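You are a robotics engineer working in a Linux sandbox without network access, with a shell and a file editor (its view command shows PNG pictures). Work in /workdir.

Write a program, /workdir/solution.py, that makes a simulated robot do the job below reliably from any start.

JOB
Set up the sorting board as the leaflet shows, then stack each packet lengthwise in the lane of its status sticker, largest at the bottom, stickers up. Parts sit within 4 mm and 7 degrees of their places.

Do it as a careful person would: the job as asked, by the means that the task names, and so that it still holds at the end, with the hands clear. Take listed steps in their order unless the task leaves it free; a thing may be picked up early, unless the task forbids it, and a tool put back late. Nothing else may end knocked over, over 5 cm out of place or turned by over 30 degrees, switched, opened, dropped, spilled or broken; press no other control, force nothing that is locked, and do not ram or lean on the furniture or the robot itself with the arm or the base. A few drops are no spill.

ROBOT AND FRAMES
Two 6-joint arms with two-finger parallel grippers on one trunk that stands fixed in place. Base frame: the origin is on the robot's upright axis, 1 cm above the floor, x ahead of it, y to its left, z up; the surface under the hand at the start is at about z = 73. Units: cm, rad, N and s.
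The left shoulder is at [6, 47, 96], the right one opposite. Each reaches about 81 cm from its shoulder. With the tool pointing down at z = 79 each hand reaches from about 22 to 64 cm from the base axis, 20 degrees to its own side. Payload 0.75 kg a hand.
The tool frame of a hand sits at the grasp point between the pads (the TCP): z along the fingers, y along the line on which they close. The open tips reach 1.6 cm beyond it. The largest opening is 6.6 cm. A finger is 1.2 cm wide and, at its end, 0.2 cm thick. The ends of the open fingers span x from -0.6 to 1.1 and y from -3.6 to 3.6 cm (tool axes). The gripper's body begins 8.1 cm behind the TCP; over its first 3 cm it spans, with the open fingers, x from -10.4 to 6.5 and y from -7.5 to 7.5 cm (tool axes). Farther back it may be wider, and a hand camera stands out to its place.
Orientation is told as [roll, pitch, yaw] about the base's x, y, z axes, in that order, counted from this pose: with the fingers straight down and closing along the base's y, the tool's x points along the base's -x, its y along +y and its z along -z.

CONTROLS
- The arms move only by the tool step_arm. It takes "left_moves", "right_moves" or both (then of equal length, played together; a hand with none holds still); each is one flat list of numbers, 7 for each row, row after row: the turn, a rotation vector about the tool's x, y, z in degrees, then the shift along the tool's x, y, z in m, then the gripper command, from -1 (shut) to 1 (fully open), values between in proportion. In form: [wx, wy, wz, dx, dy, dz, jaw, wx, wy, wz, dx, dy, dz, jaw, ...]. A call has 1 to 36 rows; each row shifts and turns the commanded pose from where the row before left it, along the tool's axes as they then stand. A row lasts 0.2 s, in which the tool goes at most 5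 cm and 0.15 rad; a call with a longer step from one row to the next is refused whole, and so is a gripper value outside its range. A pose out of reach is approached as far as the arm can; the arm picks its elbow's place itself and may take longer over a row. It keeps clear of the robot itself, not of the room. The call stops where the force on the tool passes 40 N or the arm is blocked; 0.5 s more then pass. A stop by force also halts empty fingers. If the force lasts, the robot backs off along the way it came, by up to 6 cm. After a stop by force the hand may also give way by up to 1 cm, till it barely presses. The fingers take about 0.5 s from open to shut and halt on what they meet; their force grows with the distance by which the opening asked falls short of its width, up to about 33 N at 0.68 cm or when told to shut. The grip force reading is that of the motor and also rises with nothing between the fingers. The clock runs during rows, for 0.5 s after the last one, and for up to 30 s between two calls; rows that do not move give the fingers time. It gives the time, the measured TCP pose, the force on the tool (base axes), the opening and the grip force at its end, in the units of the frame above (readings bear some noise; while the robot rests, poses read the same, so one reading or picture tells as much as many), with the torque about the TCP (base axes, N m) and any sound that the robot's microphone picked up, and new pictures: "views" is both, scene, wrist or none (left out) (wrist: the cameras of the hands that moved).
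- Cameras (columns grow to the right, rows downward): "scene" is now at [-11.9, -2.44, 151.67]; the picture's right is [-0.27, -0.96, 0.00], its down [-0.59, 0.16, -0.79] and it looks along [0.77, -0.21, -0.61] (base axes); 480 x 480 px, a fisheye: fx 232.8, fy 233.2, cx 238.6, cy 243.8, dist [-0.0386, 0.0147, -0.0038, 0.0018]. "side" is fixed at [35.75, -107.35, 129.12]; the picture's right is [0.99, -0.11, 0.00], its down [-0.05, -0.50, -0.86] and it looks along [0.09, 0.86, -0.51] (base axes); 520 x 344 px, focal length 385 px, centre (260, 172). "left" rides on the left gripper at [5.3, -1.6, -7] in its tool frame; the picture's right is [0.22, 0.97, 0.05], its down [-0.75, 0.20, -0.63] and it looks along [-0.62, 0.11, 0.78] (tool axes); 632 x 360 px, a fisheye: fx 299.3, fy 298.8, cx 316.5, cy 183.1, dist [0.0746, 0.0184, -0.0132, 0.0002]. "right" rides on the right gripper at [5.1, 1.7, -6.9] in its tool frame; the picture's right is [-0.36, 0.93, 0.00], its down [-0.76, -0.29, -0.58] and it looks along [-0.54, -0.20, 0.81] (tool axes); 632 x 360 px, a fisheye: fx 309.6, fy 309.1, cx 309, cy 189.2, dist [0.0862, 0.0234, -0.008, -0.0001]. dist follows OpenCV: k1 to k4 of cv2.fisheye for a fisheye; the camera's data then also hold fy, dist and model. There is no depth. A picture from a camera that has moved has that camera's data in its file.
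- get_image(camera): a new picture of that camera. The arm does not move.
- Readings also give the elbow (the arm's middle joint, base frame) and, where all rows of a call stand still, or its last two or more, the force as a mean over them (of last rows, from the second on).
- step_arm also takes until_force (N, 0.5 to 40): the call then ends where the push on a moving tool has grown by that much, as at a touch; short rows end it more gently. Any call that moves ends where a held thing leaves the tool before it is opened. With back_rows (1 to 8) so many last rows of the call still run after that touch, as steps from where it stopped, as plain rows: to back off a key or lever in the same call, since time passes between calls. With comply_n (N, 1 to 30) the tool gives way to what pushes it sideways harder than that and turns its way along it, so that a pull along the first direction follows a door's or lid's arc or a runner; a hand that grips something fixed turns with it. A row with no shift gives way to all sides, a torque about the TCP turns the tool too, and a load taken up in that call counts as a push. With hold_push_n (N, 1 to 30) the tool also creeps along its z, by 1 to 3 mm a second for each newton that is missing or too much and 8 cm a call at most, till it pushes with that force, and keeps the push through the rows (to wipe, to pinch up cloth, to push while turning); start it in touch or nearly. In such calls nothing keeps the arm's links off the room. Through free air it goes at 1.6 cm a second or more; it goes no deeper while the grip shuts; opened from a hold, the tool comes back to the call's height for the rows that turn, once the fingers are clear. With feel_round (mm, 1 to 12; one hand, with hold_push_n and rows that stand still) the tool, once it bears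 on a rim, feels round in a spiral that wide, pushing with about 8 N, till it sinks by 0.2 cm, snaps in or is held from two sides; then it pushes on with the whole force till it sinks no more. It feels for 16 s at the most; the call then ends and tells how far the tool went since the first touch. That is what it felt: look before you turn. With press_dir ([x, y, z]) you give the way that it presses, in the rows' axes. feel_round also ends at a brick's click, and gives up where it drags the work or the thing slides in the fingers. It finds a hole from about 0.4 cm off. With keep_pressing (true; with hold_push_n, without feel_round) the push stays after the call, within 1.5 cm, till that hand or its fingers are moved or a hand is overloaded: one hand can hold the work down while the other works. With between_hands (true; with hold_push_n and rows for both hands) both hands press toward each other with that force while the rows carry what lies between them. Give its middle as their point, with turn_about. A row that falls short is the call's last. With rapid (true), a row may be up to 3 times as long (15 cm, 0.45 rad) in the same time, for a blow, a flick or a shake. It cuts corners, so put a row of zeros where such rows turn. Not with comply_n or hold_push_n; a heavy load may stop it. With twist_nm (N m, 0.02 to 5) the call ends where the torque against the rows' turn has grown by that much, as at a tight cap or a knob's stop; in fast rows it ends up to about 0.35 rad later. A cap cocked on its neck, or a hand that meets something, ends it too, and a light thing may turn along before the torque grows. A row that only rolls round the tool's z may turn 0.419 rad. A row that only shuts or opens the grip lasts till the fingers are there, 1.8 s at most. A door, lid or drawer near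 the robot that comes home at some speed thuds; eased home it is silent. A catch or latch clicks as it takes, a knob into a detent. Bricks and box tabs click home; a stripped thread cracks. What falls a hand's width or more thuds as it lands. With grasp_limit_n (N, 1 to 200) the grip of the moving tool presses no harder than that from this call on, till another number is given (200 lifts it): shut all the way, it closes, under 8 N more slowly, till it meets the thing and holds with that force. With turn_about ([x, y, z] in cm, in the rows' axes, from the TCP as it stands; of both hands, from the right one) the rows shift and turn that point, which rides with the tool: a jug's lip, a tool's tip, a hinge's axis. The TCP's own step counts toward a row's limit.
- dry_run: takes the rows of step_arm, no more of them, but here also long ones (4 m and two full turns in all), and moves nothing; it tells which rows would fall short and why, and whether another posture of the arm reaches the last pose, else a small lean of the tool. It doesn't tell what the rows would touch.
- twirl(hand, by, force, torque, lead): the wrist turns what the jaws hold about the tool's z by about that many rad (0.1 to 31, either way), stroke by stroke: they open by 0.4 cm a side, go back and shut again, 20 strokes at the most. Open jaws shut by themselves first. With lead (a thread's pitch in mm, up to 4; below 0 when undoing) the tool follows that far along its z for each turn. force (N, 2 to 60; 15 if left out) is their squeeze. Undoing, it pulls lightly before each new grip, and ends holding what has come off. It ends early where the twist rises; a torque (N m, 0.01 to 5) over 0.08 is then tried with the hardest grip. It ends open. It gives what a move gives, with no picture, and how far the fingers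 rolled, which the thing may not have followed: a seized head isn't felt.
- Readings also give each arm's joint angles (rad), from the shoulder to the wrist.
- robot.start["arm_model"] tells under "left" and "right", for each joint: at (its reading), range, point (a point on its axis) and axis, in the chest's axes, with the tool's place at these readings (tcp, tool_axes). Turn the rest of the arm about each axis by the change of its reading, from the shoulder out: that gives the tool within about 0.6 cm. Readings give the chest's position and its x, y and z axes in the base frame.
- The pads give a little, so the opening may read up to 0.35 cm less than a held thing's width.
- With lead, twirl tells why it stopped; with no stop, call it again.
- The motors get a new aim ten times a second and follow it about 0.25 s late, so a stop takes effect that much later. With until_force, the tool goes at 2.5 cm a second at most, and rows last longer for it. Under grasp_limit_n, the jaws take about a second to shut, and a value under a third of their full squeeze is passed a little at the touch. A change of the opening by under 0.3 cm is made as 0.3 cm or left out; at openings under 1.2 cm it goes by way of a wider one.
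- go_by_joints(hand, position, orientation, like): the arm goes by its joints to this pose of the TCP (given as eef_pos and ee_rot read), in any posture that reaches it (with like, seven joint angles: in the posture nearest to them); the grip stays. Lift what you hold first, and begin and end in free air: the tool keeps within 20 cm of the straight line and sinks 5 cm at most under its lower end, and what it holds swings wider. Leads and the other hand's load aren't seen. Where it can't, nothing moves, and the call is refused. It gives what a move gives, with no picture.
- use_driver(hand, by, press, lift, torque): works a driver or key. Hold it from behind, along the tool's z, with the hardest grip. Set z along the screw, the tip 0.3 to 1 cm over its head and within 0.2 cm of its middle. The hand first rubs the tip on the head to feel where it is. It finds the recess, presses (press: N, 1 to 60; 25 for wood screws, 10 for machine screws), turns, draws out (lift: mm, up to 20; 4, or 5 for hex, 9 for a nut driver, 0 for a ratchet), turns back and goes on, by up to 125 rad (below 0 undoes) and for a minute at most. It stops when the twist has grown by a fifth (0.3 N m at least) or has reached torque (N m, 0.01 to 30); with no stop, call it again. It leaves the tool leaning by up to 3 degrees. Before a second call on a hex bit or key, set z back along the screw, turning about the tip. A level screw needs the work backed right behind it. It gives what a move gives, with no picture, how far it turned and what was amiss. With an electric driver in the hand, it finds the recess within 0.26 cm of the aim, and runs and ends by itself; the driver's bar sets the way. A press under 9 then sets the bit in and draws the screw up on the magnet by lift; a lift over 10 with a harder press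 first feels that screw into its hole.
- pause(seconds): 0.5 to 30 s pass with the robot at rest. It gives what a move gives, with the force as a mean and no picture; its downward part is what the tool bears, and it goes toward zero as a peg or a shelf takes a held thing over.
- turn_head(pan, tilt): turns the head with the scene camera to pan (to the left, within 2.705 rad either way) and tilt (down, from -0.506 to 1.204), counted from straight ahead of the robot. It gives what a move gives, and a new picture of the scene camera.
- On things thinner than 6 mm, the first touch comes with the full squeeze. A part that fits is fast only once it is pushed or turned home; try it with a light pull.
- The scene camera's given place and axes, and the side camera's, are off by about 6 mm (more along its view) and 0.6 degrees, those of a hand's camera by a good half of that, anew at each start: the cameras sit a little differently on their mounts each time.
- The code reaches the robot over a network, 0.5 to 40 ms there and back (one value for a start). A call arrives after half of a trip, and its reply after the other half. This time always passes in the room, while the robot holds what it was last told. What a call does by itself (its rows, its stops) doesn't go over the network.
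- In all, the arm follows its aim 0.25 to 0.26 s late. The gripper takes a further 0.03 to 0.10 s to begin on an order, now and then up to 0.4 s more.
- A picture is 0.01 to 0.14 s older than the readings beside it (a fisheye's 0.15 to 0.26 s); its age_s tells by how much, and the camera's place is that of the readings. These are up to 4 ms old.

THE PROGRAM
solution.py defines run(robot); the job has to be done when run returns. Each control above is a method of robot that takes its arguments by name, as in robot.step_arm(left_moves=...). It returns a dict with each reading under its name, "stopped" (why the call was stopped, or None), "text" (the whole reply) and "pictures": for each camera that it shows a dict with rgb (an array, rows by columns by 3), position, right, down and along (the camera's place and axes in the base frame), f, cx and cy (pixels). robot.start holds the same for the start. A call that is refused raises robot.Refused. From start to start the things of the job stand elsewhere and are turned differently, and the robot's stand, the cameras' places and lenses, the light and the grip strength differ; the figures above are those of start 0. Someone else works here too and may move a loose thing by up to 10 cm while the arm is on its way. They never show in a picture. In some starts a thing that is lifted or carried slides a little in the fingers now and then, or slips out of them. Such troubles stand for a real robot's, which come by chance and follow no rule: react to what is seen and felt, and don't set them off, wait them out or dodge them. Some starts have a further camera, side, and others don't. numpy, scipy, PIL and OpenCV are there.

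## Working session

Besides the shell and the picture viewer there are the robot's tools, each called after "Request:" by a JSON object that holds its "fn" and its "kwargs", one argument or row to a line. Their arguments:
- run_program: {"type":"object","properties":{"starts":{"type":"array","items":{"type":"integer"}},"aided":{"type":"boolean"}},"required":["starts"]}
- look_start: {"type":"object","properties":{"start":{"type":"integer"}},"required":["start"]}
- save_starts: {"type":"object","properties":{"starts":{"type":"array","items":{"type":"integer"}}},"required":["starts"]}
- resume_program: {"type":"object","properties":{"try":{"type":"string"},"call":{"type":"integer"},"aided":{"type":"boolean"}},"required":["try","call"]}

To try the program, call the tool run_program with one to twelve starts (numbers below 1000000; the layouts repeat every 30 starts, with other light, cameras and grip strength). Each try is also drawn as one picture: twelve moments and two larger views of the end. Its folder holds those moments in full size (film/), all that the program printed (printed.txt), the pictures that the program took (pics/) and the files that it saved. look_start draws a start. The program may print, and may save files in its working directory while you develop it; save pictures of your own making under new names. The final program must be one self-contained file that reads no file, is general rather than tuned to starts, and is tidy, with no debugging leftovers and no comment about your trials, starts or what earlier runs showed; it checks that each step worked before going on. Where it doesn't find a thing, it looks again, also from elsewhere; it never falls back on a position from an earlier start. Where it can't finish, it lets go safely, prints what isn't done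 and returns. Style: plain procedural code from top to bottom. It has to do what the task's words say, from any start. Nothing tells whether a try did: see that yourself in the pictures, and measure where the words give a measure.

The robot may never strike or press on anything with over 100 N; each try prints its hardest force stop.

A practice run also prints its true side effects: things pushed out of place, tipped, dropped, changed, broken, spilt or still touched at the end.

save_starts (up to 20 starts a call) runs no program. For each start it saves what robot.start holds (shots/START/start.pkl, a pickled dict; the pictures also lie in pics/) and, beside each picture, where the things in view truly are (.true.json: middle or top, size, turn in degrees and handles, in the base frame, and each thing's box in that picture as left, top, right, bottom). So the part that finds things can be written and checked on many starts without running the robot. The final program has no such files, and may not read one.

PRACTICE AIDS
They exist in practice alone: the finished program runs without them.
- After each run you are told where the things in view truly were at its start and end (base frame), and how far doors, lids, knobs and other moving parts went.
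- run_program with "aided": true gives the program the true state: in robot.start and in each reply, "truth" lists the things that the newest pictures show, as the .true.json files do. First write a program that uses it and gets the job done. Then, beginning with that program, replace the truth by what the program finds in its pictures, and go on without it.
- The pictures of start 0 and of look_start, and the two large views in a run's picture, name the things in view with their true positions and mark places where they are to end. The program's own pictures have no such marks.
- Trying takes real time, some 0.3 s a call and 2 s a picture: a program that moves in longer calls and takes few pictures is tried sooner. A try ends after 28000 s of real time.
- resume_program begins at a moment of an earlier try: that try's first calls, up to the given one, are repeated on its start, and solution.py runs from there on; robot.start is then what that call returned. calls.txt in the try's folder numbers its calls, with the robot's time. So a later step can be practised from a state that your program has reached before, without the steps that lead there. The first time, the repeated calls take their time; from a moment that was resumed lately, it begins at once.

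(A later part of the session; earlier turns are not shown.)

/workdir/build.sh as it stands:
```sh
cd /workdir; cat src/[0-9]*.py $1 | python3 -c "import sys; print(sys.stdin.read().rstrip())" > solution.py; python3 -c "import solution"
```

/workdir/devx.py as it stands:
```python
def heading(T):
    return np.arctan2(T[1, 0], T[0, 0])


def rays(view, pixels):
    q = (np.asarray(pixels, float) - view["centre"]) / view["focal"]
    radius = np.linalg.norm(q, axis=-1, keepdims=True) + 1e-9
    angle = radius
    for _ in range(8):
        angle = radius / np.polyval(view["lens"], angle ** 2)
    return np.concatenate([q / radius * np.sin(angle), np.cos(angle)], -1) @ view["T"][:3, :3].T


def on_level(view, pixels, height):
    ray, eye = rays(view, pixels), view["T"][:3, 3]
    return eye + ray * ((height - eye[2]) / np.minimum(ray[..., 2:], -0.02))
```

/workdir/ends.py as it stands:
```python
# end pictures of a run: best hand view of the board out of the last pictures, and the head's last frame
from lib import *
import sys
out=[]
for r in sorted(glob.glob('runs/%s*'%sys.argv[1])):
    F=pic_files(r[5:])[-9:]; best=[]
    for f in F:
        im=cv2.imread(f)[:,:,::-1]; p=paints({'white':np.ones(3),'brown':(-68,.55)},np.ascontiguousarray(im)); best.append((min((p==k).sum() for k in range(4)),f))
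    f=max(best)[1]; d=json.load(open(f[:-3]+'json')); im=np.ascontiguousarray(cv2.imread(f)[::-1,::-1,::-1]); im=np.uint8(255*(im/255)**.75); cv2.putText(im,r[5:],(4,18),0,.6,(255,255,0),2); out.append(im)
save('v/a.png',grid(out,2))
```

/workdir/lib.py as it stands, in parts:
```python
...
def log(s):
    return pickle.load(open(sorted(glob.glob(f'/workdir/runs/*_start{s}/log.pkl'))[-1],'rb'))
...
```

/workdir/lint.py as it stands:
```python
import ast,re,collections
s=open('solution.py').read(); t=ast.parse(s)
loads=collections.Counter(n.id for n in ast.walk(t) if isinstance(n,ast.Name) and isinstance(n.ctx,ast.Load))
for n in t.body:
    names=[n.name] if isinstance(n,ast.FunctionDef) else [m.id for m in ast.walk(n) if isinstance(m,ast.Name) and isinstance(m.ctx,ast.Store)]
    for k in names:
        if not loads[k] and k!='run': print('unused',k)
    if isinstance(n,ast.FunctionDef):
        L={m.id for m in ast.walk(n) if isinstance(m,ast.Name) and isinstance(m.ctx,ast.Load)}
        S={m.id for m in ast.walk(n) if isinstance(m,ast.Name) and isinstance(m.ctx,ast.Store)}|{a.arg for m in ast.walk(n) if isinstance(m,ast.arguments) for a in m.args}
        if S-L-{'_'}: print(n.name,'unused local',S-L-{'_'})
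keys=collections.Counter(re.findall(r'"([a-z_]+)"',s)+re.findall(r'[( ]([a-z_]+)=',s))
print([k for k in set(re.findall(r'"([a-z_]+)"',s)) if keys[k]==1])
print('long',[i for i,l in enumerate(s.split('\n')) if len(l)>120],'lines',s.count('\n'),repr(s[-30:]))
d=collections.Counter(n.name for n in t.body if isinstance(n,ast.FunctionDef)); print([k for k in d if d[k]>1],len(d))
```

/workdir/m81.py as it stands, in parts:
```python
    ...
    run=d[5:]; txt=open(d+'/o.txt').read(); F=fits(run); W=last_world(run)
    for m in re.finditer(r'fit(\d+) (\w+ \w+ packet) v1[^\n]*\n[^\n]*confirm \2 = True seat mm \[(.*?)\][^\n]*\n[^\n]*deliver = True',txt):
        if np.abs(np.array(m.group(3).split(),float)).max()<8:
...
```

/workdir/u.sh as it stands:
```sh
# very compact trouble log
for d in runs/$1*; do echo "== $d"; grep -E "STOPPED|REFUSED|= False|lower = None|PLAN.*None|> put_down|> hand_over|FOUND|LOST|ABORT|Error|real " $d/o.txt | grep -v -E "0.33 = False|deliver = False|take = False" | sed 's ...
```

```bash
cd /workdir; cat > m136.py <<'E'
from lib import *
import os
def stats(d):
    r=[]
    for c in ('left','right','scene'):
        im=cv2.imread(f'{d}/pics/000_{c}.png').astype(np.float32); g=im.mean(2)
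        if c=='scene': im=im[150:400,100:380]; g=im.mean(2)
        top=g>np.percentile(g,70); hp=g-cv2.GaussianBlur(g,(0,0),1.2); m=np.median(im[top],0)
        gr=lambda s:np.hypot(*np.gradient(cv2.GaussianBlur(g,(0,0),s))); a,b=gr(.5),gr(2); k=b>np.percentile(b,98)
        r.append([m.mean(),np.median(np.abs(hp[top]))/m.mean()*100,np.percentile(a[k],75)/np.percentile(b[k],75),np.log(m[2]/m[0]),np.log(m[1]**2/m[0]/m[2]),(im.max(2)>250).mean()*100])
    r=np.array(r); h=r[:2]
    return [-h[:,0].min(),h[:,0].max(),h[:,1].max(),-h[:,2].min(),h[:,3].max(),-h[:,3].min(),np.abs(h[:,4]).max(),h[:,5].max(),-r[2,0],r[2,0],r[2,1],-r[2,2]]
N='dark bright noise blur warm cold tint clipped sdark sbright snoise sblur'.split()
old={int(r.split('start')[1]):r for r in sorted(glob.glob('runs/0[1-3]*')) if os.path.exists(r+'/pics/000_left.png') and len(glob.glob(r+'/pics/*png'))>300}
O=np.array([stats(r) for r in old.values()]); S=list(range(200,300)); A=np.array([stats(f'shots/{s}') for s in S]); print(len(O))
for i,n in enumerate(N):
    k=np.argsort(-A[:,i])[:3]; print(n,'tested med %.2f max %.2f |'%(np.median(O[:,i]),O[:,i].max()),*['%d:%.2f'%(S[j],A[j,i]) for j in k])
E
python3 m136.py
```

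```text
8
dark tested med -163.17 max -150.33 | 207:-112.33 299:-114.00 285:-116.67
bright tested med 197.00 max 238.33 | 268:253.67 203:248.67 223:247.00
noise tested med 0.72 max 1.26 | 290:1.35 299:1.35 274:1.33
blur tested med -1.80 max -1.68 | 225:-1.44 287:-1.54 279:-1.55
warm tested med 0.01 max 0.09 | 296:0.20 231:0.20 245:0.20
cold tested med 0.05 max 0.09 | 254:0.21 212:0.20 241:0.17
tint tested med 0.05 max 0.19 | 288:0.26 256:0.25 234:0.21
clipped tested med 2.12 max 14.06 | 268:28.05 203:23.52 223:17.05
sdark tested med -144.33 max -115.67 | 256:-71.33 266:-90.33 243:-99.00
sbright tested med 144.33 max 152.67 | 228:208.67 203:195.00 223:186.33
snoise tested med 1.47 max 2.22 | 213:2.32 273:2.29 256:2.24
sblur tested med -2.12 max -2.03 | 284:-1.91 200:-1.98 290:-1.99
```

Request:
{"fn": "run_program", "kwargs": {
  "starts": [268,299,225,256,203,207]
}}

```text
start 268: the program ran to its end; ended at 1481 s after 668 calls; force stops 0; side effects: none; picture: runs/044_start268/film.png
truly, at the start (base frame, cm): short lane divider middle [39.3, 6.4, 76.0], turned -10.0 degrees; short lane divider middle [34.4, -13.6, 76.0], turned -5.0 degrees; short lane divider middle [45.0, 6.7, 76.0], turned -1.0 degrees; short lane divider middle [41.9, -13.4, 76.0], turned 7.0 degrees; yellow lane sign middle [69.1, 24.6, 76.9], turned -96.0 degrees; blue lane sign middle [71.3, 34.4, 76.9], turned -97.0 degrees; green lane sign middle [61.9, -45.8, 76.9], turned -97.0 degrees; red lane sign middle [62.0, -36.3, 76.9], turned -98.0 degrees; large done packet middle [57.3, 32.0, 75.8], turned 142.0 degrees; large problem packet middle [40.2, -26.9, 75.9], turned -92.0 degrees; large in process packet middle [46.1, 41.1, 75.9], turned 58.0 degrees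; large pending packet middle [34.5, -45.0, 75.7], turned -99.0 degrees; medium pending packet middle [42.6, 20.2, 75.3], turned -97.0 degrees; medium problem packet middle [43.6, 29.7, 75.6], turned -106.0 degrees; medium done packet middle [33.4, -35.1, 75.4], turned -86.0 degrees; small in process packet middle [65.5, 43.0, 75.1], turned -80.0 degrees
truly, at the end (base frame, cm): short lane divider middle [57.9, -4.7, 76.8], turned -97.0 degrees; short lane divider middle [55.7, -23.8, 76.8], turned -97.0 degrees; short lane divider middle [59.1, 4.9, 76.8], turned 83.0 degrees; short lane divider middle [56.9, -14.3, 76.8], turned -97.0 degrees; yellow lane sign middle [50.2, 10.7, 77.2], turned -97.0 degrees; blue lane sign middle [49.1, 1.2, 77.2], turned -96.0 degrees; green lane sign middle [47.9, -8.4, 77.2], turned -97.0 degrees; red lane sign middle [46.8, -17.9, 77.2], turned -98.0 degrees; large done packet middle [57.3, -9.4, 76.5], turned -97.0 degrees; large problem packet middle [56.4, -19.0, 76.7], turned -97.0 degrees; large in process packet middle [58.6, -0.1, 76.6], turned -97.0 degrees; large pending packet middle [59.6, 9.7, 76.4], turned -97.0 degrees; medium pending packet middle [59.7, 9.7, 80.1], turned -96.0 degrees; medium problem packet middle [56.3, -19.0, 81.0], turned -97.0 degrees; medium done packet middle [57.3, -9.5, 80.4], turned -97.0 degrees; small in process packet middle [58.3, 0.1, 80.3], turned -97.0 degrees

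start 299: the program ran to its end; ended at 1502 s after 667 calls; force stops 0; side effects: none; picture: runs/044_start299/film.png
truly, at the start (base frame, cm): short lane divider middle [32.3, -10.3, 76.6], turned -13.0 degrees; short lane divider middle [40.9, -26.6, 76.6], turned 17.0 degrees; short lane divider middle [40.4, -3.8, 76.6], turned 0.0 degrees; short lane divider middle [35.9, -31.2, 76.6], turned 27.0 degrees; yellow lane sign middle [60.4, 15.1, 77.4], turned -86.0 degrees; blue lane sign middle [66.5, -56.1, 77.4], turned -86.0 degrees; green lane sign middle [64.9, -46.1, 77.4], turned 94.0 degrees; red lane sign middle [59.6, 24.7, 77.4], turned 94.0 degrees; large done packet middle [34.5, 29.3, 76.3], turned -72.0 degrees; large problem packet middle [46.4, 21.5, 76.5], turned 69.0 degrees; large in process packet middle [40.4, -42.8, 76.4], turned 100.0 degrees; large pending packet middle [44.7, -63.5, 76.2], turned 85.0 degrees; medium pending packet middle [32.7, 17.9, 75.8], turned 96.0 degrees; medium problem packet middle [37.4, 8.3, 76.1], turned 103.0 degrees; medium done packet middle [57.4, -42.0, 75.9], turned -95.0 degrees; small in process packet middle [48.5, 29.6, 75.7], turned -71.0 degrees
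truly, at the end (base frame, cm): short lane divider middle [54.0, -16.2, 77.3], turned -86.0 degrees; short lane divider middle [54.5, -25.6, 77.3], turned -86.0 degrees; short lane divider middle [53.3, -6.8, 77.3], turned -86.0 degrees; short lane divider middle [55.3, -34.9, 77.3], turned -86.0 degrees; yellow lane sign middle [43.6, -2.7, 77.7], turned -86.0 degrees; blue lane sign middle [44.2, -12.1, 77.7], turned 94.0 degrees; green lane sign middle [45.0, -21.4, 77.7], turned -86.0 degrees; red lane sign middle [45.7, -30.9, 77.7], turned 94.0 degrees; large done packet middle [54.4, -20.8, 77.1], turned -86.0 degrees; large problem packet middle [54.7, -30.1, 77.3], turned -86.0 degrees; large in process packet middle [53.6, -11.6, 77.2], turned -86.0 degrees; large pending packet middle [52.9, -2.2, 77.0], turned -86.0 degrees; medium pending packet middle [52.9, -2.1, 80.6], turned -86.0 degrees; medium problem packet middle [54.8, -30.2, 81.4], turned -86.0 degrees; medium done packet middle [54.1, -20.8, 80.8], turned -86.0 degrees; small in process packet middle [53.5, -11.4, 80.7], turned -86.0 degrees

start 225: the program ran to its end; ended at 1484 s after 656 calls; force stops 0; side effects: none; picture: runs/044_start225/film.png
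truly, at the start (base frame, cm): short lane divider middle [29.4, -12.2, 76.8], turned 23.0 degrees; short lane divider middle [29.5, -32.1, 76.8], turned 10.0 degrees; short lane divider middle [36.8, -13.0, 76.8], turned 17.0 degrees; short lane divider middle [36.4, -33.6, 76.8], turned 20.0 degrees; yellow lane sign middle [56.1, 17.7, 77.6], turned 95.0 degrees; blue lane sign middle [63.7, -60.5, 77.6], turned -85.0 degrees; green lane sign middle [63.2, -50.7, 77.6], turned 93.0 degrees; red lane sign middle [57.8, 9.5, 77.6], turned -86.0 degrees; large done packet middle [38.3, 23.1, 76.5], turned -3.0 degrees; large problem packet middle [35.5, 6.0, 76.7], turned -51.0 degrees; large in process packet middle [38.7, -46.4, 76.6], turned 102.0 degrees; large pending packet middle [37.3, -66.4, 76.4], turned -131.0 degrees; medium pending packet middle [50.2, 3.0, 76.0], turned -86.0 degrees; medium problem packet middle [47.2, 12.4, 76.3], turned -55.0 degrees; medium done packet middle [38.4, -54.1, 76.1], turned -81.0 degrees; small in process packet middle [69.5, 19.1, 75.8], turned -94.0 degrees
truly, at the end (base frame, cm): short lane divider middle [50.6, -12.4, 77.5], turned -86.0 degrees; short lane divider middle [51.9, -31.2, 77.5], turned 94.0 degrees; short lane divider middle [51.2, -21.8, 77.5], turned -86.0 degrees; short lane divider middle [52.5, -40.6, 77.5], turned 94.0 degrees; yellow lane sign middle [40.9, -8.3, 77.9], turned 94.0 degrees; blue lane sign middle [41.6, -17.6, 77.9], turned 94.0 degrees; green lane sign middle [42.3, -27.1, 77.9], turned -86.0 degrees; red lane sign middle [42.9, -36.5, 77.9], turned -86.0 degrees; large done packet middle [51.5, -26.6, 77.2], turned -86.0 degrees; large problem packet middle [52.2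, -36.0, 77.4], turned -86.0 degrees; large in process packet middle [50.8, -16.9, 77.3], turned -86.0 degrees; large pending packet middle [50.1, -7.7, 77.2], turned -86.0 degrees; medium pending packet middle [50.3, -7.7, 80.7], turned -86.0 degrees; medium problem packet middle [52.3, -35.9, 81.6], turned -86.0 degrees; medium done packet middle [51.6, -26.5, 81.0], turned -86.0 degrees; small in process packet middle [50.9, -17.0, 80.9], turned -86.0 degrees

start 256: the program ran to its end; ended at 1709 s after 779 calls; force stops 0; side effects: none; picture: runs/044_start256/film.png
truly, at the start (base frame, cm): short lane divider middle [31.9, 25.3, 76.6], turned -172.0 degrees; short lane divider middle [32.5, 2.1, 76.6], turned 11.0 degrees; short lane divider middle [38.2, 23.9, 76.6], turned 6.0 degrees; short lane divider middle [33.9, 54.8, 76.6], turned -58.0 degrees; yellow lane sign middle [60.3, 53.4, 77.6], turned -85.0 degrees; blue lane sign middle [66.9, -27.9, 77.6], turned -85.0 degrees; green lane sign middle [60.0, 44.8, 77.6], turned -88.0 degrees; red lane sign middle [66.0, -17.4, 77.6], turned -85.0 degrees; large done packet middle [40.0, -34.2, 76.3], turned 79.0 degrees; large problem packet middle [37.7, 38.4, 76.5], turned -94.0 degrees; large in process packet middle [39.2, 5.0, 76.4], turned -153.0 degrees; large pending packet middle [41.4, -16.7, 76.2], turned -100.0 degrees; medium pending packet middle [32.4, 46.1, 75.8], turned 100.0 degrees; medium problem packet middle [52.5, 48.2, 76.1], turned -85.0 degrees; medium done packet middle [38.7, -24.6, 75.9], turned -95.0 degrees; small in process packet middle [51.1, 57.5, 75.6], turned -35.0 degrees
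truly, at the end (base frame, cm): short lane divider middle [55.1, 12.1, 77.5], turned -85.0 degrees; short lane divider middle [56.6, -8.5, 77.5], turned -86.0 degrees; short lane divider middle [55.8, 1.8, 77.5], turned -85.0 degrees; short lane divider middle [54.1, 22.4, 77.5], turned 95.0 degrees; yellow lane sign middle [43.6, 26.7, 77.9], turned 95.0 degrees; blue lane sign middle [44.4, 16.4, 77.9], turned -85.0 degrees; green lane sign middle [45.3, 6.2, 77.9], turned 95.0 degrees; red lane sign middle [46.1, -4.2, 77.9], turned -85.0 degrees; large done packet middle [55.5, 6.8, 77.2], turned -85.0 degrees; large problem packet middle [56.2, -3.4, 77.4], turned -86.0 degrees; large in process packet middle [54.6, 17.2, 77.3], turned -85.0 degrees; large pending packet middle [53.7, 27.4, 77.1], turned -85.0 degrees; medium pending packet middle [53.8, 27.6, 81.0], turned -85.0 degrees; medium problem packet middle [56.2, -3.2, 81.9], turned -85.0 degrees; medium done packet middle [55.5, 7.0, 81.3], turned -85.0 degrees; small in process packet middle [54.7, 17.3, 81.2], turned -85.0 degrees

start 203: the program ran to its end; ended at 1744 s after 787 calls; force stops 0; side effects: none; picture: runs/044_start203/film.png
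truly, at the start (base frame, cm): short lane divider middle [34.7, 6.1, 76.1], turned -17.0 degrees; short lane divider middle [33.0, -15.7, 76.1], turned -14.0 degrees; short lane divider middle [41.6, 7.9, 76.1], turned 4.0 degrees; short lane divider middle [40.6, -16.4, 76.1], turned -8.0 degrees; yellow lane sign middle [62.2, -36.0, 77.0], turned -93.0 degrees; blue lane sign middle [66.4, 34.8, 77.0], turned -93.0 degrees; green lane sign middle [65.8, 24.6, 77.0], turned -93.0 degrees; red lane sign middle [61.5, -46.2, 77.0], turned -93.0 degrees; large done packet middle [41.8, 39.9, 75.8], turned -105.0 degrees; large problem packet middle [46.1, -51.3, 76.0], turned -86.0 degrees; large in process packet middle [35.3, -29.7, 75.9], turned 92.0 degrees; large pending packet middle [40.0, 23.2, 75.7], turned -98.0 degrees; medium pending packet middle [43.4, 31.7, 75.3], turned 76.0 degrees; medium problem packet middle [48.5, -42.3, 75.6], turned -83.0 degrees; medium done packet middle [56.3, 31.2, 75.4], turned 91.0 degrees; small in process packet middle [61.3, 39.8, 75.1], turned -122.0 degrees
truly, at the end (base frame, cm): short lane divider middle [55.4, -5.2, 76.9], turned -94.0 degrees; short lane divider middle [54.8, -15.1, 76.9], turned -93.0 degrees; short lane divider middle [56.0, 4.9, 76.9], turned 87.0 degrees; short lane divider middle [54.1, -25.2, 76.9], turned -94.0 degrees; yellow lane sign middle [46.4, 10.5, 77.3], turned -93.0 degrees; blue lane sign middle [45.7, 0.4, 77.3], turned -93.0 degrees; green lane sign middle [45.1, -9.6, 77.3], turned -93.0 degrees; red lane sign middle [44.6, -19.5, 77.3], turned -93.0 degrees; large done packet middle [55.1, -10.3, 76.6], turned -94.0 degrees; large problem packet middle [54.3, -20.2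, 76.8], turned -93.0 degrees; large in process packet middle [55.6, -0.1, 76.7], turned -94.0 degrees; large pending packet middle [56.1, 9.8, 76.5], turned -93.0 degrees; medium pending packet middle [56.3, 9.9, 80.3], turned -94.0 degrees; medium problem packet middle [54.4, -20.2, 81.2], turned -94.0 degrees; medium done packet middle [54.9, -10.1, 80.6], turned -93.0 degrees; small in process packet middle [55.6, -0.1, 80.5], turned -93.0 degrees

start 207: the program ran to its end; ended at 1450 s after 666 calls; force stops 0; side effects: none; picture: runs/044_start207/film.png
truly, at the start (base frame, cm): short lane divider middle [33.1, -14.0, 76.1], turned 6.0 degrees; short lane divider middle [27.3, -34.0, 76.1], turned -178.0 degrees; short lane divider middle [61.4, -24.0, 76.1], turned -1.0 degrees; short lane divider middle [34.4, -35.3, 76.1], turned 10.0 degrees; yellow lane sign middle [60.4, 3.6, 77.0], turned -93.0 degrees; blue lane sign middle [55.5, -68.0, 77.0], turned -91.0 degrees; green lane sign middle [57.1, -57.2, 77.0], turned 87.0 degrees; red lane sign middle [62.1, 14.0, 77.0], turned 88.0 degrees; large done packet middle [37.1, 19.4, 75.8], turned -73.0 degrees; large problem packet middle [37.3, -0.9, 76.0], turned -89.0 degrees; large in process packet middle [30.3, -50.7, 75.9], turned 88.0 degrees; large pending packet middle [50.8, 7.0, 75.7], turned -97.0 degrees; medium pending packet middle [35.1, 7.8, 75.3], turned 106.0 degrees; medium problem packet middle [35.4, -71.2, 75.6], turned -106.0 degrees; medium done packet middle [33.8, -60.1, 75.4], turned -71.0 degrees; small in process packet middle [51.6, 19.3, 75.1], turned -179.0 degrees
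truly, at the end (base frame, cm): short lane divider middle [50.5, -16.5, 76.9], turned -93.0 degrees; short lane divider middle [49.6, -36.1, 76.9], turned -93.0 degrees; short lane divider middle [50.0, -26.3, 76.9], turned -93.0 degrees; short lane divider middle [49.1, -46.0, 76.9], turned -93.0 degrees; yellow lane sign middle [41.0, -11.0, 77.3], turned -93.0 degrees; blue lane sign middle [40.5, -20.8, 77.3], turned 87.0 degrees; green lane sign middle [40.0, -30.8, 77.3], turned -93.0 degrees; red lane sign middle [39.5, -40.5, 77.3], turned 87.0 degrees; large done packet middle [49.9, -31.2, 76.6], turned -94.0 degrees; large problem packet middle [49.0, -41.1, 76.8], turned -93.0 degrees; large in process packet middle [50.4, -21.3, 76.7], turned -93.0 degrees; large pending packet middle [51.0, -11.5, 76.5], turned -94.0 degrees; medium pending packet middle [50.7, -11.5, 80.2], turned -93.0 degrees; medium problem packet middle [49.1, -41.2, 81.1], turned -93.0 degrees; medium done packet middle [49.7, -31.3, 80.5], turned -93.0 degrees; small in process packet middle [50.3, -21.3, 80.4], turned -93.0 degrees
```

```bash
cd /workdir; sh u.sh 044 | cut -c1-700; python3 ends.py 044; python3 -c "
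import cv2; im=cv2.imread('v/a.png'); cv2.imwrite('v/a.png',cv2.resize(im,None,fx=.75,fy=.75,interpolation=3))"
```

```text
== runs/044_start203
610 settle left = False|610 lower = None |707 inspect = False |END 1743.8 #787 real 1640 cpu 135 MB 209|
== runs/044_start207
106 go_to_see left d2 = False |END 1449.9 #666 real 1342 cpu 98 MB 199|
== runs/044_start225
531 confirm small green = False|544 confirm small green 0.38 = False|544 FOUND small green [54.32 -49.69 74.33] up [0. -0. 1.]|END 1484.4 #656 real 1378 cpu 123 MB 210|
== runs/044_start256
END 1708.9 #779 real 1574 cpu 113 MB 207|
== runs/044_start268
END 1480.8 #668 real 1367 cpu 103 MB 203|
== runs/044_start299
END 1501.6 #667 real 1373 cpu 103 MB 199|
```

View /workdir/v/a.png

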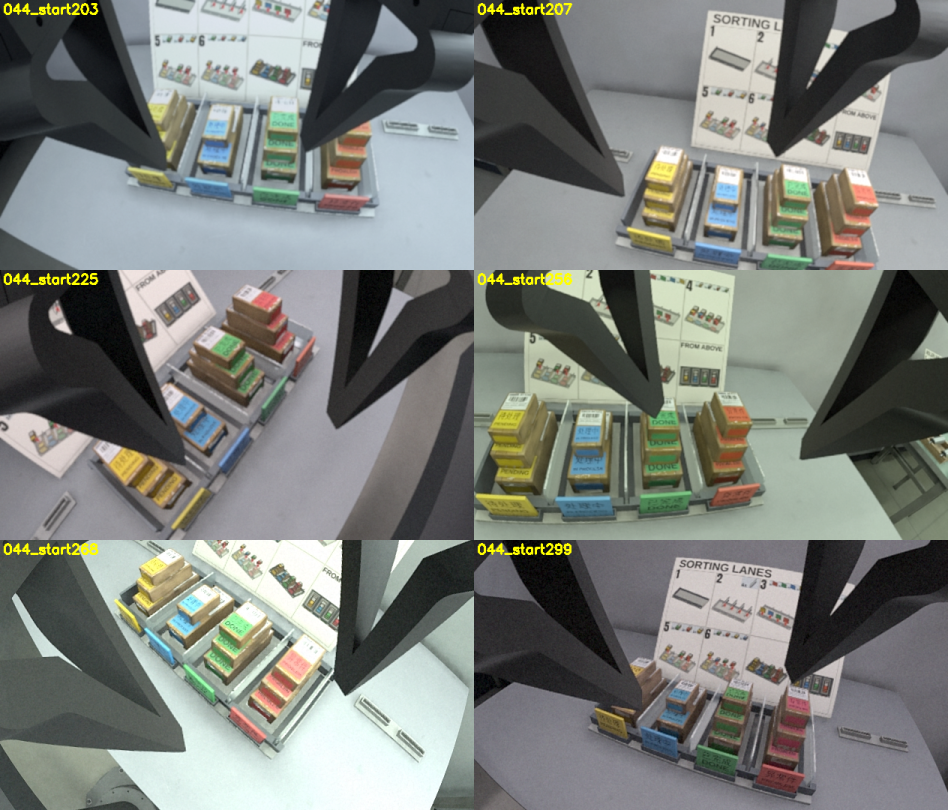

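```bash
cd /workdir && grep -E "#(7[0-9][0-9]) +(confirm|PLAN)" runs/044_start203/o.txt | sed 's/  */ /g; s/packet //; s/move.*//; s/= True seat mm//' | grep -v -E "divider|sign" | cut -c8-80; cat >> truth.txt <<'E'
044_start268 57.9 -4.7 55.7 -23.8 59.1 4.9 56.9 -14.3 50.2 10.7 49.1 1.2 47.9 -8.4 46.8 -17.9 57.3 -9.4 56.4 -19.0 58.6 -0.1 59.6 9.7 59.7 9.7 56.3 -19.0 57.3 -9.5 58.3 0.1
044_start299 54.0 -16.2 54.5 -25.6 53.3 -6.8 55.3 -34.9 43.6 -2.7 44.2 -12.1 45.0 -21.4 45.7 -30.9 54.4 -20.8 54.7 -30.1 53.6 -11.6 52.9 -2.2 52.9 -2.1 54.8 -30.2 54.1 -20.8 53.5 -11.4
044_start225 50.6 -12.4 51.9 -31.2 51.2 -21.8 52.5 -40.6 40.9 -8.3 41.6 -17.6 42.3 -27.1 42.9 -36.5 51.5 -26.6 52.2 -36.0 50.8 -16.9 50.1 -7.7 50.3 -7.7 52.3 -35.9 51.6 -26.5 50.9 -17.0
044_start256 55.1 12.1 56.6 -8.5 55.8 1.8 54.1 22.4 43.6 26.7 44.4 16.4 45.3 6.2 46.1 -4.2 55.5 6.8 56.2 -3.4 54.6 17.2 53.7 27.4 53.8 27.6 56.2 -3.2 55.5 7.0 54.7 17.3
044_start203 55.4 -5.2 54.8 -15.1 56.0 4.9 54.1 -25.2 46.4 10.5 45.7 0.4 45.1 -9.6 44.6 -19.5 55.1 -10.3 54.3 -20.2 55.6 -0.1 56.1 9.8 56.3 9.9 54.4 -20.2 54.9 -10.1 55.6 -0.1
044_start207 50.5 -16.5 49.6 -36.1 50.0 -26.3 49.1 -46.0 41.0 -11.0 40.5 -20.8 40.0 -30.8 39.5 -40.5 49.9 -31.2 49.0 -41.1 50.4 -21.3 51.0 -11.5 50.7 -11.5 49.1 -41.2 49.7 -31.3 50.3 -21.3
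E
python3 m76.py 044
```

```text
#707 confirm small red 0.38  [-0.1 0.7 0.7] deg 1.1
#707 confirm small green 0.38  [-0.6 0.1 0.7] deg 0.3
#707 confirm small yellow 0.38  [2. 0. 0.7] deg 1.0
#707 confirm medium red 0.25  [-0.3 -0.5 0.8] deg 0.7
#707 confirm medium green 0.25  [ 1.5 3.3 -0.2] deg 0.3
#707 confirm small blue 0.38  [-0.7 1.4 1. ] deg 0.2
#707 confirm medium yellow 0.25  [0.9 1.4 1.6] deg 0.7
#707 confirm large red 0.25  [-1.3 0.5 1.4] deg 0.2
#707 confirm large blue 0.25  [-0.2 0.4 0.5] deg 0.4
#707 confirm large green 0.25  [ 0.6 -0.5 0.6] deg 0.4
#707 confirm large yellow 0.25  [-1.1 -0.8 1. ] deg 0.5
#707 PLAN small green False 
#709 confirm small green  [-0.7 0.2 -0.4] deg 0.7
#711 confirm small green  [-0.6 0.5 -0.8] deg 0.8
#724 confirm small green  [-190.1 -283.5 -88. ] deg 78.5
#724 PLAN medium green 
#724 PLAN medium green True 
#727 confirm medium green  [ 1.7 2.3 -0.5] deg 0.2
#731 confirm medium green  [ 1.3 0.8 -0.6] deg 0.2
#744 confirm medium green  [-0.9 0.8 -0.6] deg 0.2
#744 PLAN small green 
#747 confirm small green  [-189.4 -284.3 -88.2] deg 78.3
#749 confirm small green  [-190.2 -283.5 -88.4] deg 78.4
#763 confirm small green  [-0.3 -0.1 -0.4] deg 0.7
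#786 confirm small red 0.38  [0.2 0.3 0.5] deg 1.5
#786 confirm small green 0.38  [-0.1 0.8 -0.3] deg 0.8
#786 confirm small yellow 0.38  [1.6 0.1 1. ] deg 0.9
#786 confirm medium red 0.25  [ 0.3 -0.7 0.5] deg 1.5
#786 confirm small blue 0.38  [-0.6 1.2 1.2] deg 0.5
#786 confirm medium green 0.25  [-0.9 1.4 0.2] deg 1.4
#786 confirm medium yellow 0.25  [0.8 0.9 1.9] deg 1.1
#786 confirm large red 0.25  [-1.1 -0. 1.7] deg 0.4
#786 confirm large blue 0.25  [-0.4 0.5 0.9] deg 0.3
#786 confirm large green 0.25  [ 1.1 -1.7 0.9] deg 0.5
#786 confirm large yellow 0.25  [-0.6 -1.3 0.1] deg 0.3
044_start268 k 0.963 -0.9,0.7 1.5,0.6 1.1,-1.7 -0.4,0.5 0.6,0.6 0.5,0.5 -0.8,-0.3 -2.1,-0.1 div [ 0.2 -0.4  0.9  0.1] max 2.1
044_start299 k 0.941 1.7,0.4 -2.0,1.5 0.3,-1.4 0.0,-1.3 0.1,-0.3 -1.1,0.5 -1.3,0.6 -0.6,0.7 div [ 0.7  1.  -0.8  0.5] max 2.5
044_start225 k 0.944 -0.5,-1.2 0.0,-1.1 -0.9,1.7 -1.5,-0.4 0.5,-0.5 1.1,-0.1 0.6,-0.2 0.1,0.7 div [ 0.2 -0.2  0.3 -0.1] max 1.9
044_start256 k 1.033 0.6,-1.6 -0.7,-0.5 0.0,-0.5 -0.7,-1.4 0.5,0.5 -0.5,1.5 0.8,0.4 1.1,0.4 div [-0.7  0.9 -0.5 -0.8] max 1.7
044_start203 k 1.003 0.7,-1.5 -1.3,-0.5 -0.4,0.4 -1.3,-0.8 0.6,0.3 -0.3,-0.4 -1.4,0.4 -0.4,0.4 div [ 0.6  0.7  0.6 -0.3] max 1.6
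044_start207 k 0.986 1.7,0.2 -2.3,-0.5 1.6,0.7 2.6,0.2 -0.3,0.1 -1.3,-1.4 -0.3,-0.9 0.6,0.6 div [0.2 0.2 1.2 1.2] max 2.7
true, own, diff: mean [-0.09 -0.07  0.14 -0.07  0.24  0.  ] sd [1.07 0.84 1.02 1.16 0.55 0.8 ]
```

```bash
cd /workdir && sed -n 478,483p runs/038_start79/calls.txt; sh build.sh && python3 lint.py && cp solution.py bak/final_b.py; grep -n "def find_on_table" -A52 solution.py
```

```text
478 1083.5 s step_arm
479 1085.1 s step_arm
480 1088.2 s step_arm
481 1089.2 s step_arm
482 1091.9 s step_arm
483 1092.8 s go_by_joints
make_sign unused local {'place', 'normal'}
['_wrist_force', 'large', 'cy', 'small', 'dist', 'fy', '_ee_rot', 'along', 'z', '_moves', 'medium', 'cx', '_eef_pos', 'down', '_opening']
long [] lines 2390 'ame"], "is not in its place")\n'
[] 208
1429:def find_on_table(world, views, parts):
1430-    middle = np.r_[world["board"][:2, 3], table_height(world)]
1431-    evidence = gather_evidence(views, middle - (35, 58, 0), middle + (28, 58, 6.7))
1432-    for part in parts:
1433-        fit = find_part(world, views, evidence, part)
1434-        if fit and fit["score"] > GOOD_FIT:
1435-            part["T"] = fit["T"]
1436-
1437-
1438-def learn_brown(world, arm, views):
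1439-    """Notes how near to yellow the known cartons come in a hand's views, and reads the views' paints anew."""
1440-    spots = np.array([apply(part["T"], row[:3] * world["scale"]) for part in world["parts"] if part["T"] is not None
1441-                      for row in part["skin"] if row[6] == BROWN and row[7] > 0])
1442-    seen = []
1443-    for view in views if len(spots) else []:
1444-        pixels = project(view, spots)
1445-        brown = in_sight(view, pixels) & (sample(view["paint"], pixels, cv2.INTER_NEAREST) == BROWN)
1446-        seen += list(sample(np.dstack(tones(arm, view["rgb"])), pixels, cv2.INTER_NEAREST)[brown])
1447-    if len(seen) > 200:
1448-        hues, depths = np.transpose(seen)
1449-        arm["brown"] = np.percentile(hues, 15), np.percentile(depths, 85)
1450-    for view in views:
1451-        view["paint"] = paints(arm, view["rgb"])
1452-
1453-
1454-def reread_leaflet(world, views, arm):
1455-    """Tries the leaflet again with more pictures by one hand."""
1456-    spots = apply(leaflet_behind(world["board"]), [(x, y, 0) for x in range(0, 15, 2) for y in range(-28, 5, 2)])
1457-    make_way(world, arm)
1458-    views += survey(world, arm, spots, 5, 6)
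1459-    return read_leaflet(world, views)
1460-
1461-
1462-def take_stock(world):
1463-    """Calibrates, reads the leaflet and finds the parts. Tells whether the work can begin."""
1464-    views = get_bearings(world) or get_bearings(world)
1465-    if not views:
1466-        return False
1467-    views += survey_table(world)
1468-    if not (read_leaflet(world, views) or any(reread_leaflet(world, views, arm) for arm in world["arms"].values())):
1469-        return False
1470-    packets = [part for part in world["parts"] if part["kind"] == "packet"]
1471-    find_on_table(world, views, [part for part in packets if part["colour"] != "yellow"])
1472-    for hand, arm in world["arms"].items():
1473-        learn_brown(world, arm, [view for view in views if view["hand"] == hand])
1474-    find_on_table(world, views, [part for part in world["parts"] if part["T"] is None])
1475-    world["surveyed"] = True
1476-    note_table(world)
1477-    assign_seats(world)
1478-    return True
1479-
1480-
1481-def note_table(world):
```

Request:
{"fn": "run_program", "kwargs": {
  "starts": [91,92,94,95,96,97]
}}

```text
start 91: the program ran to its end; ended at 1605 s after 740 calls; force stops 0; side effects: none; picture: runs/045_start91/film.png
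truly, at the start (base frame, cm): short lane divider middle [43.3, 7.0, 76.3], turned 3.0 degrees; short lane divider middle [40.1, -14.5, 76.3], turned 151.0 degrees; short lane divider middle [38.2, 9.2, 76.3], turned -7.0 degrees; short lane divider middle [30.6, -5.0, 76.3], turned 172.0 degrees; yellow lane sign middle [66.7, 38.8, 77.2], turned 90.0 degrees; blue lane sign middle [61.3, -43.3, 77.2], turned -94.0 degrees; green lane sign middle [66.2, 30.0, 77.2], turned 84.0 degrees; red lane sign middle [61.5, -34.1, 77.2], turned -89.0 degrees; large done packet middle [37.6, -36.0, 76.0], turned -92.0 degrees; large problem packet middle [38.5, 44.9, 76.2], turned 82.0 degrees; large in process packet middle [43.1, -26.0, 76.1], turned -84.0 degrees; large pending packet middle [41.5, -48.9, 75.9], turned -82.0 degrees; medium pending packet middle [43.3, 35.5, 75.6], turned 96.0 degrees; medium problem packet middle [58.4, 32.5, 75.8], turned -89.0 degrees; medium done packet middle [40.5, 26.1, 75.7], turned -80.0 degrees; small in process packet middle [52.9, 23.5, 75.4], turned 88.0 degrees
truly, at the end (base frame, cm): short lane divider middle [55.1, -1.9, 77.1], turned -92.0 degrees; short lane divider middle [54.3, -21.1, 77.1], turned 88.0 degrees; short lane divider middle [55.6, 7.8, 77.1], turned 88.0 degrees; short lane divider middle [54.6, -11.4, 77.1], turned 88.0 degrees; yellow lane sign middle [46.2, 12.9, 77.5], turned 88.0 degrees; blue lane sign middle [45.9, 3.4, 77.5], turned -92.0 degrees; green lane sign middle [45.5, -6.2, 77.5], turned 88.0 degrees; red lane sign middle [45.1, -15.8, 77.5], turned -92.0 degrees; large done packet middle [55.1, -6.6, 76.8], turned -92.0 degrees; large problem packet middle [54.7, -16.3, 77.0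], turned -93.0 degrees; large in process packet middle [55.1, 3.0, 76.9], turned -92.0 degrees; large pending packet middle [55.9, 12.5, 76.7], turned -92.0 degrees; medium pending packet middle [55.9, 12.7, 80.4], turned -92.0 degrees; medium problem packet middle [54.7, -16.4, 81.2], turned -92.0 degrees; medium done packet middle [55.0, -6.4, 80.7], turned -92.0 degrees; small in process packet middle [55.3, 2.9, 80.6], turned -93.0 degrees

start 92: the program ran to its end; ended at 1533 s after 678 calls; force stops 0; side effects: none; picture: runs/045_start92/film.png
truly, at the start (base frame, cm): short lane divider middle [31.0, -16.0, 75.6], turned -177.0 degrees; short lane divider middle [29.2, -36.9, 75.6], turned 0.0 degrees; short lane divider middle [38.6, -15.2, 75.6], turned 6.0 degrees; short lane divider middle [39.3, -34.2, 75.6], turned 2.0 degrees; yellow lane sign middle [61.0, 14.3, 76.5], turned 89.0 degrees; blue lane sign middle [58.8, -55.9, 76.5], turned -92.0 degrees; green lane sign middle [60.0, 4.2, 76.5], turned 90.0 degrees; red lane sign middle [59.7, -66.8, 76.5], turned -90.0 degrees; large done packet middle [33.1, 20.7, 75.3], turned -94.0 degrees; large problem packet middle [32.6, -1.3, 75.5], turned -101.0 degrees; large in process packet middle [34.8, -50.1, 75.4], turned 89.0 degrees; large pending packet middle [35.4, -69.8, 75.2], turned -80.0 degrees; medium pending packet middle [34.5, 7.8, 74.8], turned -100.0 degrees; medium problem packet middle [46.7, 10.1, 75.1], turned 110.0 degrees; medium done packet middle [31.2, -59.4, 74.9], turned -88.0 degrees; small in process packet middle [51.5, 22.1, 74.6], turned -59.0 degrees
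truly, at the end (base frame, cm): short lane divider middle [51.2, -26.3, 76.4], turned 90.0 degrees; short lane divider middle [51.1, -45.8, 76.4], turned -90.0 degrees; short lane divider middle [51.3, -16.5, 76.4], turned -90.0 degrees; short lane divider middle [51.1, -36.0, 76.4], turned -90.0 degrees; yellow lane sign middle [41.6, -11.6, 76.8], turned 90.0 degrees; blue lane sign middle [41.6, -21.4, 76.8], turned 90.0 degrees; green lane sign middle [41.6, -31.1, 76.8], turned 90.0 degrees; red lane sign middle [41.5, -40.9, 76.8], turned 89.0 degrees; large done packet middle [51.3, -31.2, 76.1], turned -90.0 degrees; large problem packet middle [51.1, -40.8, 76.3], turned -90.0 degrees; large in process packet middle [51.2, -21.3, 76.2], turned -90.0 degrees; large pending packet middle [51.4, -11.6, 76.0], turned -90.0 degrees; medium pending packet middle [51.1, -11.6, 79.7], turned -91.0 degrees; medium problem packet middle [51.0, -40.9, 80.6], turned -90.0 degrees; medium done packet middle [51.3, -31.1, 80.0], turned -90.0 degrees; small in process packet middle [51.3, -21.4, 79.9], turned -90.0 degrees

start 94: the program ran to its end; ended at 1593 s after 709 calls; force stops 0; side effects: none; picture: runs/045_start94/film.png
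truly, at the start (base frame, cm): short lane divider middle [34.0, 7.8, 77.3], turned -4.0 degrees; short lane divider middle [31.3, -14.2, 77.3], turned -7.0 degrees; short lane divider middle [40.6, 8.4, 77.3], turned 0.0 degrees; short lane divider middle [36.1, -14.6, 77.3], turned -13.0 degrees; yellow lane sign middle [68.3, 34.3, 78.3], turned -95.0 degrees; blue lane sign middle [59.2, -46.5, 78.3], turned -96.0 degrees; green lane sign middle [67.4, 23.8, 78.3], turned -94.0 degrees; red lane sign middle [60.3, -35.9, 78.3], turned -96.0 degrees; large done packet middle [45.7, 39.5, 77.0], turned 82.0 degrees; large problem packet middle [44.3, 29.9, 77.2], turned 76.0 degrees; large in process packet middle [36.1, -30.0, 77.1], turned 74.0 degrees; large pending packet middle [32.9, -46.8, 76.9], turned -88.0 degrees; medium pending packet middle [35.1, -38.9, 76.5], turned 83.0 degrees; medium problem packet middle [59.2, 34.1, 76.8], turned -100.0 degrees; medium done packet middle [42.0, 22.4, 76.6], turned 86.0 degrees; small in process packet middle [62.6, 41.7, 76.3], turned -12.0 degrees
truly, at the end (base frame, cm): short lane divider middle [54.6, -5.1, 78.2], turned -96.0 degrees; short lane divider middle [53.6, -15.4, 78.2], turned -96.0 degrees; short lane divider middle [55.6, 5.3, 78.2], turned 85.0 degrees; short lane divider middle [52.5, -25.7, 78.2], turned -96.0 degrees; yellow lane sign middle [46.0, 11.4, 78.6], turned -95.0 degrees; blue lane sign middle [44.9, 1.2, 78.6], turned -96.0 degrees; green lane sign middle [43.9, -9.3, 78.6], turned -96.0 degrees; red lane sign middle [42.9, -19.5, 78.6], turned -96.0 degrees; large done packet middle [54.1, -10.3, 77.9], turned -96.0 degrees; large problem packet middle [53.1, -20.6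, 78.1], turned -96.0 degrees; large in process packet middle [54.9, 0.1, 78.0], turned -96.0 degrees; large pending packet middle [56.1, 10.5, 77.8], turned -96.0 degrees; medium pending packet middle [56.2, 10.4, 81.7], turned -96.0 degrees; medium problem packet middle [53.1, -20.5, 82.6], turned -96.0 degrees; medium done packet middle [54.1, -10.2, 82.0], turned -96.0 degrees; small in process packet middle [55.1, 0.2, 81.9], turned -96.0 degrees

start 95: the program ran to its end; ended at 1626 s after 746 calls; force stops 0; side effects: none; picture: runs/045_start95/film.png
truly, at the start (base frame, cm): short lane divider middle [30.8, 14.8, 77.3], turned -3.0 degrees; short lane divider middle [31.0, -6.5, 77.3], turned 1.0 degrees; short lane divider middle [37.8, 15.5, 77.3], turned -2.0 degrees; short lane divider middle [37.8, -4.7, 77.3], turned -1.0 degrees; yellow lane sign middle [60.7, -35.6, 78.2], turned -89.0 degrees; blue lane sign middle [60.9, 43.9, 78.2], turned -92.0 degrees; green lane sign middle [61.7, -24.6, 78.2], turned -90.0 degrees; red lane sign middle [58.6, 34.3, 78.2], turned -89.0 degrees; large done packet middle [33.4, -19.9, 76.9], turned -75.0 degrees; large problem packet middle [35.2, 31.3, 77.1], turned -75.0 degrees; large in process packet middle [33.6, 51.0, 77.0], turned -96.0 degrees; large pending packet middle [44.8, -40.6, 76.8], turned -99.0 degrees; medium pending packet middle [47.9, 47.6, 76.4], turned 97.0 degrees; medium problem packet middle [52.3, -34.1, 76.7], turned 82.0 degrees; medium done packet middle [49.4, 30.5, 76.5], turned 94.0 degrees; small in process packet middle [34.0, 39.6, 76.2], turned 68.0 degrees
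truly, at the end (base frame, cm): short lane divider middle [51.7, 5.0, 78.1], turned 91.0 degrees; short lane divider middle [51.6, -15.6, 78.1], turned -90.0 degrees; short lane divider middle [51.6, 15.3, 78.1], turned 91.0 degrees; short lane divider middle [51.7, -5.3, 78.1], turned -89.0 degrees; yellow lane sign middle [41.2, 20.4, 78.5], turned -89.0 degrees; blue lane sign middle [41.3, 10.1, 78.5], turned -89.0 degrees; green lane sign middle [41.4, -0.3, 78.5], turned -90.0 degrees; red lane sign middle [41.5, -10.6, 78.5], turned -89.0 degrees; large done packet middle [51.6, -0.2, 77.8], turned -90.0 degrees; large problem packet middle [51.8, -10.5, 78.0], turned -90.0 degrees; large in process packet middle [51.4, 10.1, 77.9], turned -89.0 degrees; large pending packet middle [51.4, 20.6, 77.7], turned -89.0 degrees; medium pending packet middle [51.4, 20.6, 81.6], turned -89.0 degrees; medium problem packet middle [51.8, -10.5, 82.5], turned -90.0 degrees; medium done packet middle [51.8, 0.1, 81.9], turned -89.0 degrees; small in process packet middle [51.4, 10.3, 81.8], turned -89.0 degrees

start 96: the program ran to its end; ended at 1641 s after 773 calls; force stops 0; side effects: none; picture: runs/045_start96/film.png
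truly, at the start (base frame, cm): short lane divider middle [29.2, -5.5, 76.1], turned 10.0 degrees; short lane divider middle [31.0, -26.3, 76.1], turned 8.0 degrees; short lane divider middle [38.5, -5.4, 76.1], turned 7.0 degrees; short lane divider middle [37.1, -25.2, 76.1], turned 0.0 degrees; yellow lane sign middle [60.0, 14.7, 77.0], turned -88.0 degrees; blue lane sign middle [63.1, -44.7, 77.0], turned -90.0 degrees; green lane sign middle [58.6, 25.4, 77.0], turned -90.0 degrees; red lane sign middle [62.4, -56.3, 77.0], turned -88.0 degrees; large done packet middle [42.4, -41.2, 75.7], turned -93.0 degrees; large problem packet middle [34.2, 9.8, 76.0], turned -88.0 degrees; large in process packet middle [41.2, -52.0, 75.9], turned -98.0 degrees; large pending packet middle [38.3, -61.3, 75.6], turned -89.0 degrees; medium pending packet middle [32.9, 18.0, 75.2], turned 101.0 degrees; medium problem packet middle [51.3, 17.7, 75.5], turned -86.0 degrees; medium done packet middle [50.2, 9.5, 75.3], turned -93.0 degrees; small in process packet middle [51.6, 29.3, 75.0], turned -104.0 degrees
truly, at the end (base frame, cm): short lane divider middle [52.4, -15.9, 76.9], turned -88.0 degrees; short lane divider middle [53.0, -36.4, 76.9], turned -88.0 degrees; short lane divider middle [52.2, -5.5, 76.9], turned -88.0 degrees; short lane divider middle [52.8, -26.1, 76.9], turned -88.0 degrees; yellow lane sign middle [41.6, -0.7, 77.3], turned -88.0 degrees; blue lane sign middle [42.1, -11.0, 77.3], turned -88.0 degrees; green lane sign middle [42.4, -21.4, 77.3], turned -88.0 degrees; red lane sign middle [42.8, -31.5, 77.3], turned 92.0 degrees; large done packet middle [52.4, -21.0, 76.6], turned -88.0 degrees; large problem packet middle [52.7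, -31.2, 76.8], turned -88.0 degrees; large in process packet middle [52.0, -10.7, 76.7], turned -88.0 degrees; large pending packet middle [51.8, -0.5, 76.5], turned -88.0 degrees; medium pending packet middle [51.8, -0.4, 80.4], turned -88.0 degrees; medium problem packet middle [52.9, -31.2, 81.3], turned -88.0 degrees; medium done packet middle [52.7, -20.8, 80.7], turned -88.0 degrees; small in process packet middle [52.1, -10.6, 80.6], turned -88.0 degrees

start 97: the program ran to its end; ended at 1601 s after 739 calls; force stops 0; side effects: none; picture: runs/045_start97/film.png
truly, at the start (base frame, cm): short lane divider middle [33.2, -10.8, 77.2], turned -2.0 degrees; short lane divider middle [36.4, -31.4, 77.2], turned 7.0 degrees; short lane divider middle [39.7, -10.7, 77.2], turned 0.0 degrees; short lane divider middle [41.8, -30.0, 77.2], turned 1.0 degrees; yellow lane sign middle [62.0, 10.3, 78.1], turned -91.0 degrees; blue lane sign middle [61.8, 20.1, 78.1], turned 86.0 degrees; green lane sign middle [62.9, -61.9, 78.1], turned 90.0 degrees; red lane sign middle [62.9, -51.3, 78.1], turned -90.0 degrees; large done packet middle [40.4, 22.7, 76.9], turned -91.0 degrees; large problem packet middle [38.3, 5.9, 77.1], turned -86.0 degrees; large in process packet middle [39.3, -46.2, 77.0], turned 88.0 degrees; large pending packet middle [36.0, -66.9, 76.8], turned 85.0 degrees; medium pending packet middle [34.6, 14.8, 76.4], turned 80.0 degrees; medium problem packet middle [50.6, 14.6, 76.7], turned -76.0 degrees; medium done packet middle [38.2, -56.6, 76.5], turned 169.0 degrees; small in process packet middle [69.7, 18.5, 76.2], turned 94.0 degrees
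truly, at the end (base frame, cm): short lane divider middle [54.3, -21.1, 78.0], turned -90.0 degrees; short lane divider middle [54.2, -41.9, 78.0], turned 90.0 degrees; short lane divider middle [54.4, -10.7, 78.0], turned -90.0 degrees; short lane divider middle [54.3, -31.6, 78.0], turned -90.0 degrees; yellow lane sign middle [44.0, -5.5, 78.5], turned -90.0 degrees; blue lane sign middle [43.9, -15.8, 78.5], turned 89.0 degrees; green lane sign middle [44.0, -26.2, 78.5], turned -90.0 degrees; red lane sign middle [43.9, -36.7, 78.5], turned 90.0 degrees; large done packet middle [54.4, -26.4, 77.7], turned -90.0 degrees; large problem packet middle [54.2, -36.8, 77.9], turned -90.0 degrees; large in process packet middle [54.4, -15.9, 77.8], turned -91.0 degrees; large pending packet middle [54.3, -5.5, 77.6], turned -91.0 degrees; medium pending packet middle [54.3, -5.4, 81.6], turned -90.0 degrees; medium problem packet middle [54.1, -36.8, 82.5], turned -90.0 degrees; medium done packet middle [54.2, -26.3, 81.9], turned -90.0 degrees; small in process packet middle [54.2, -15.9, 81.8], turned -90.0 degrees
```

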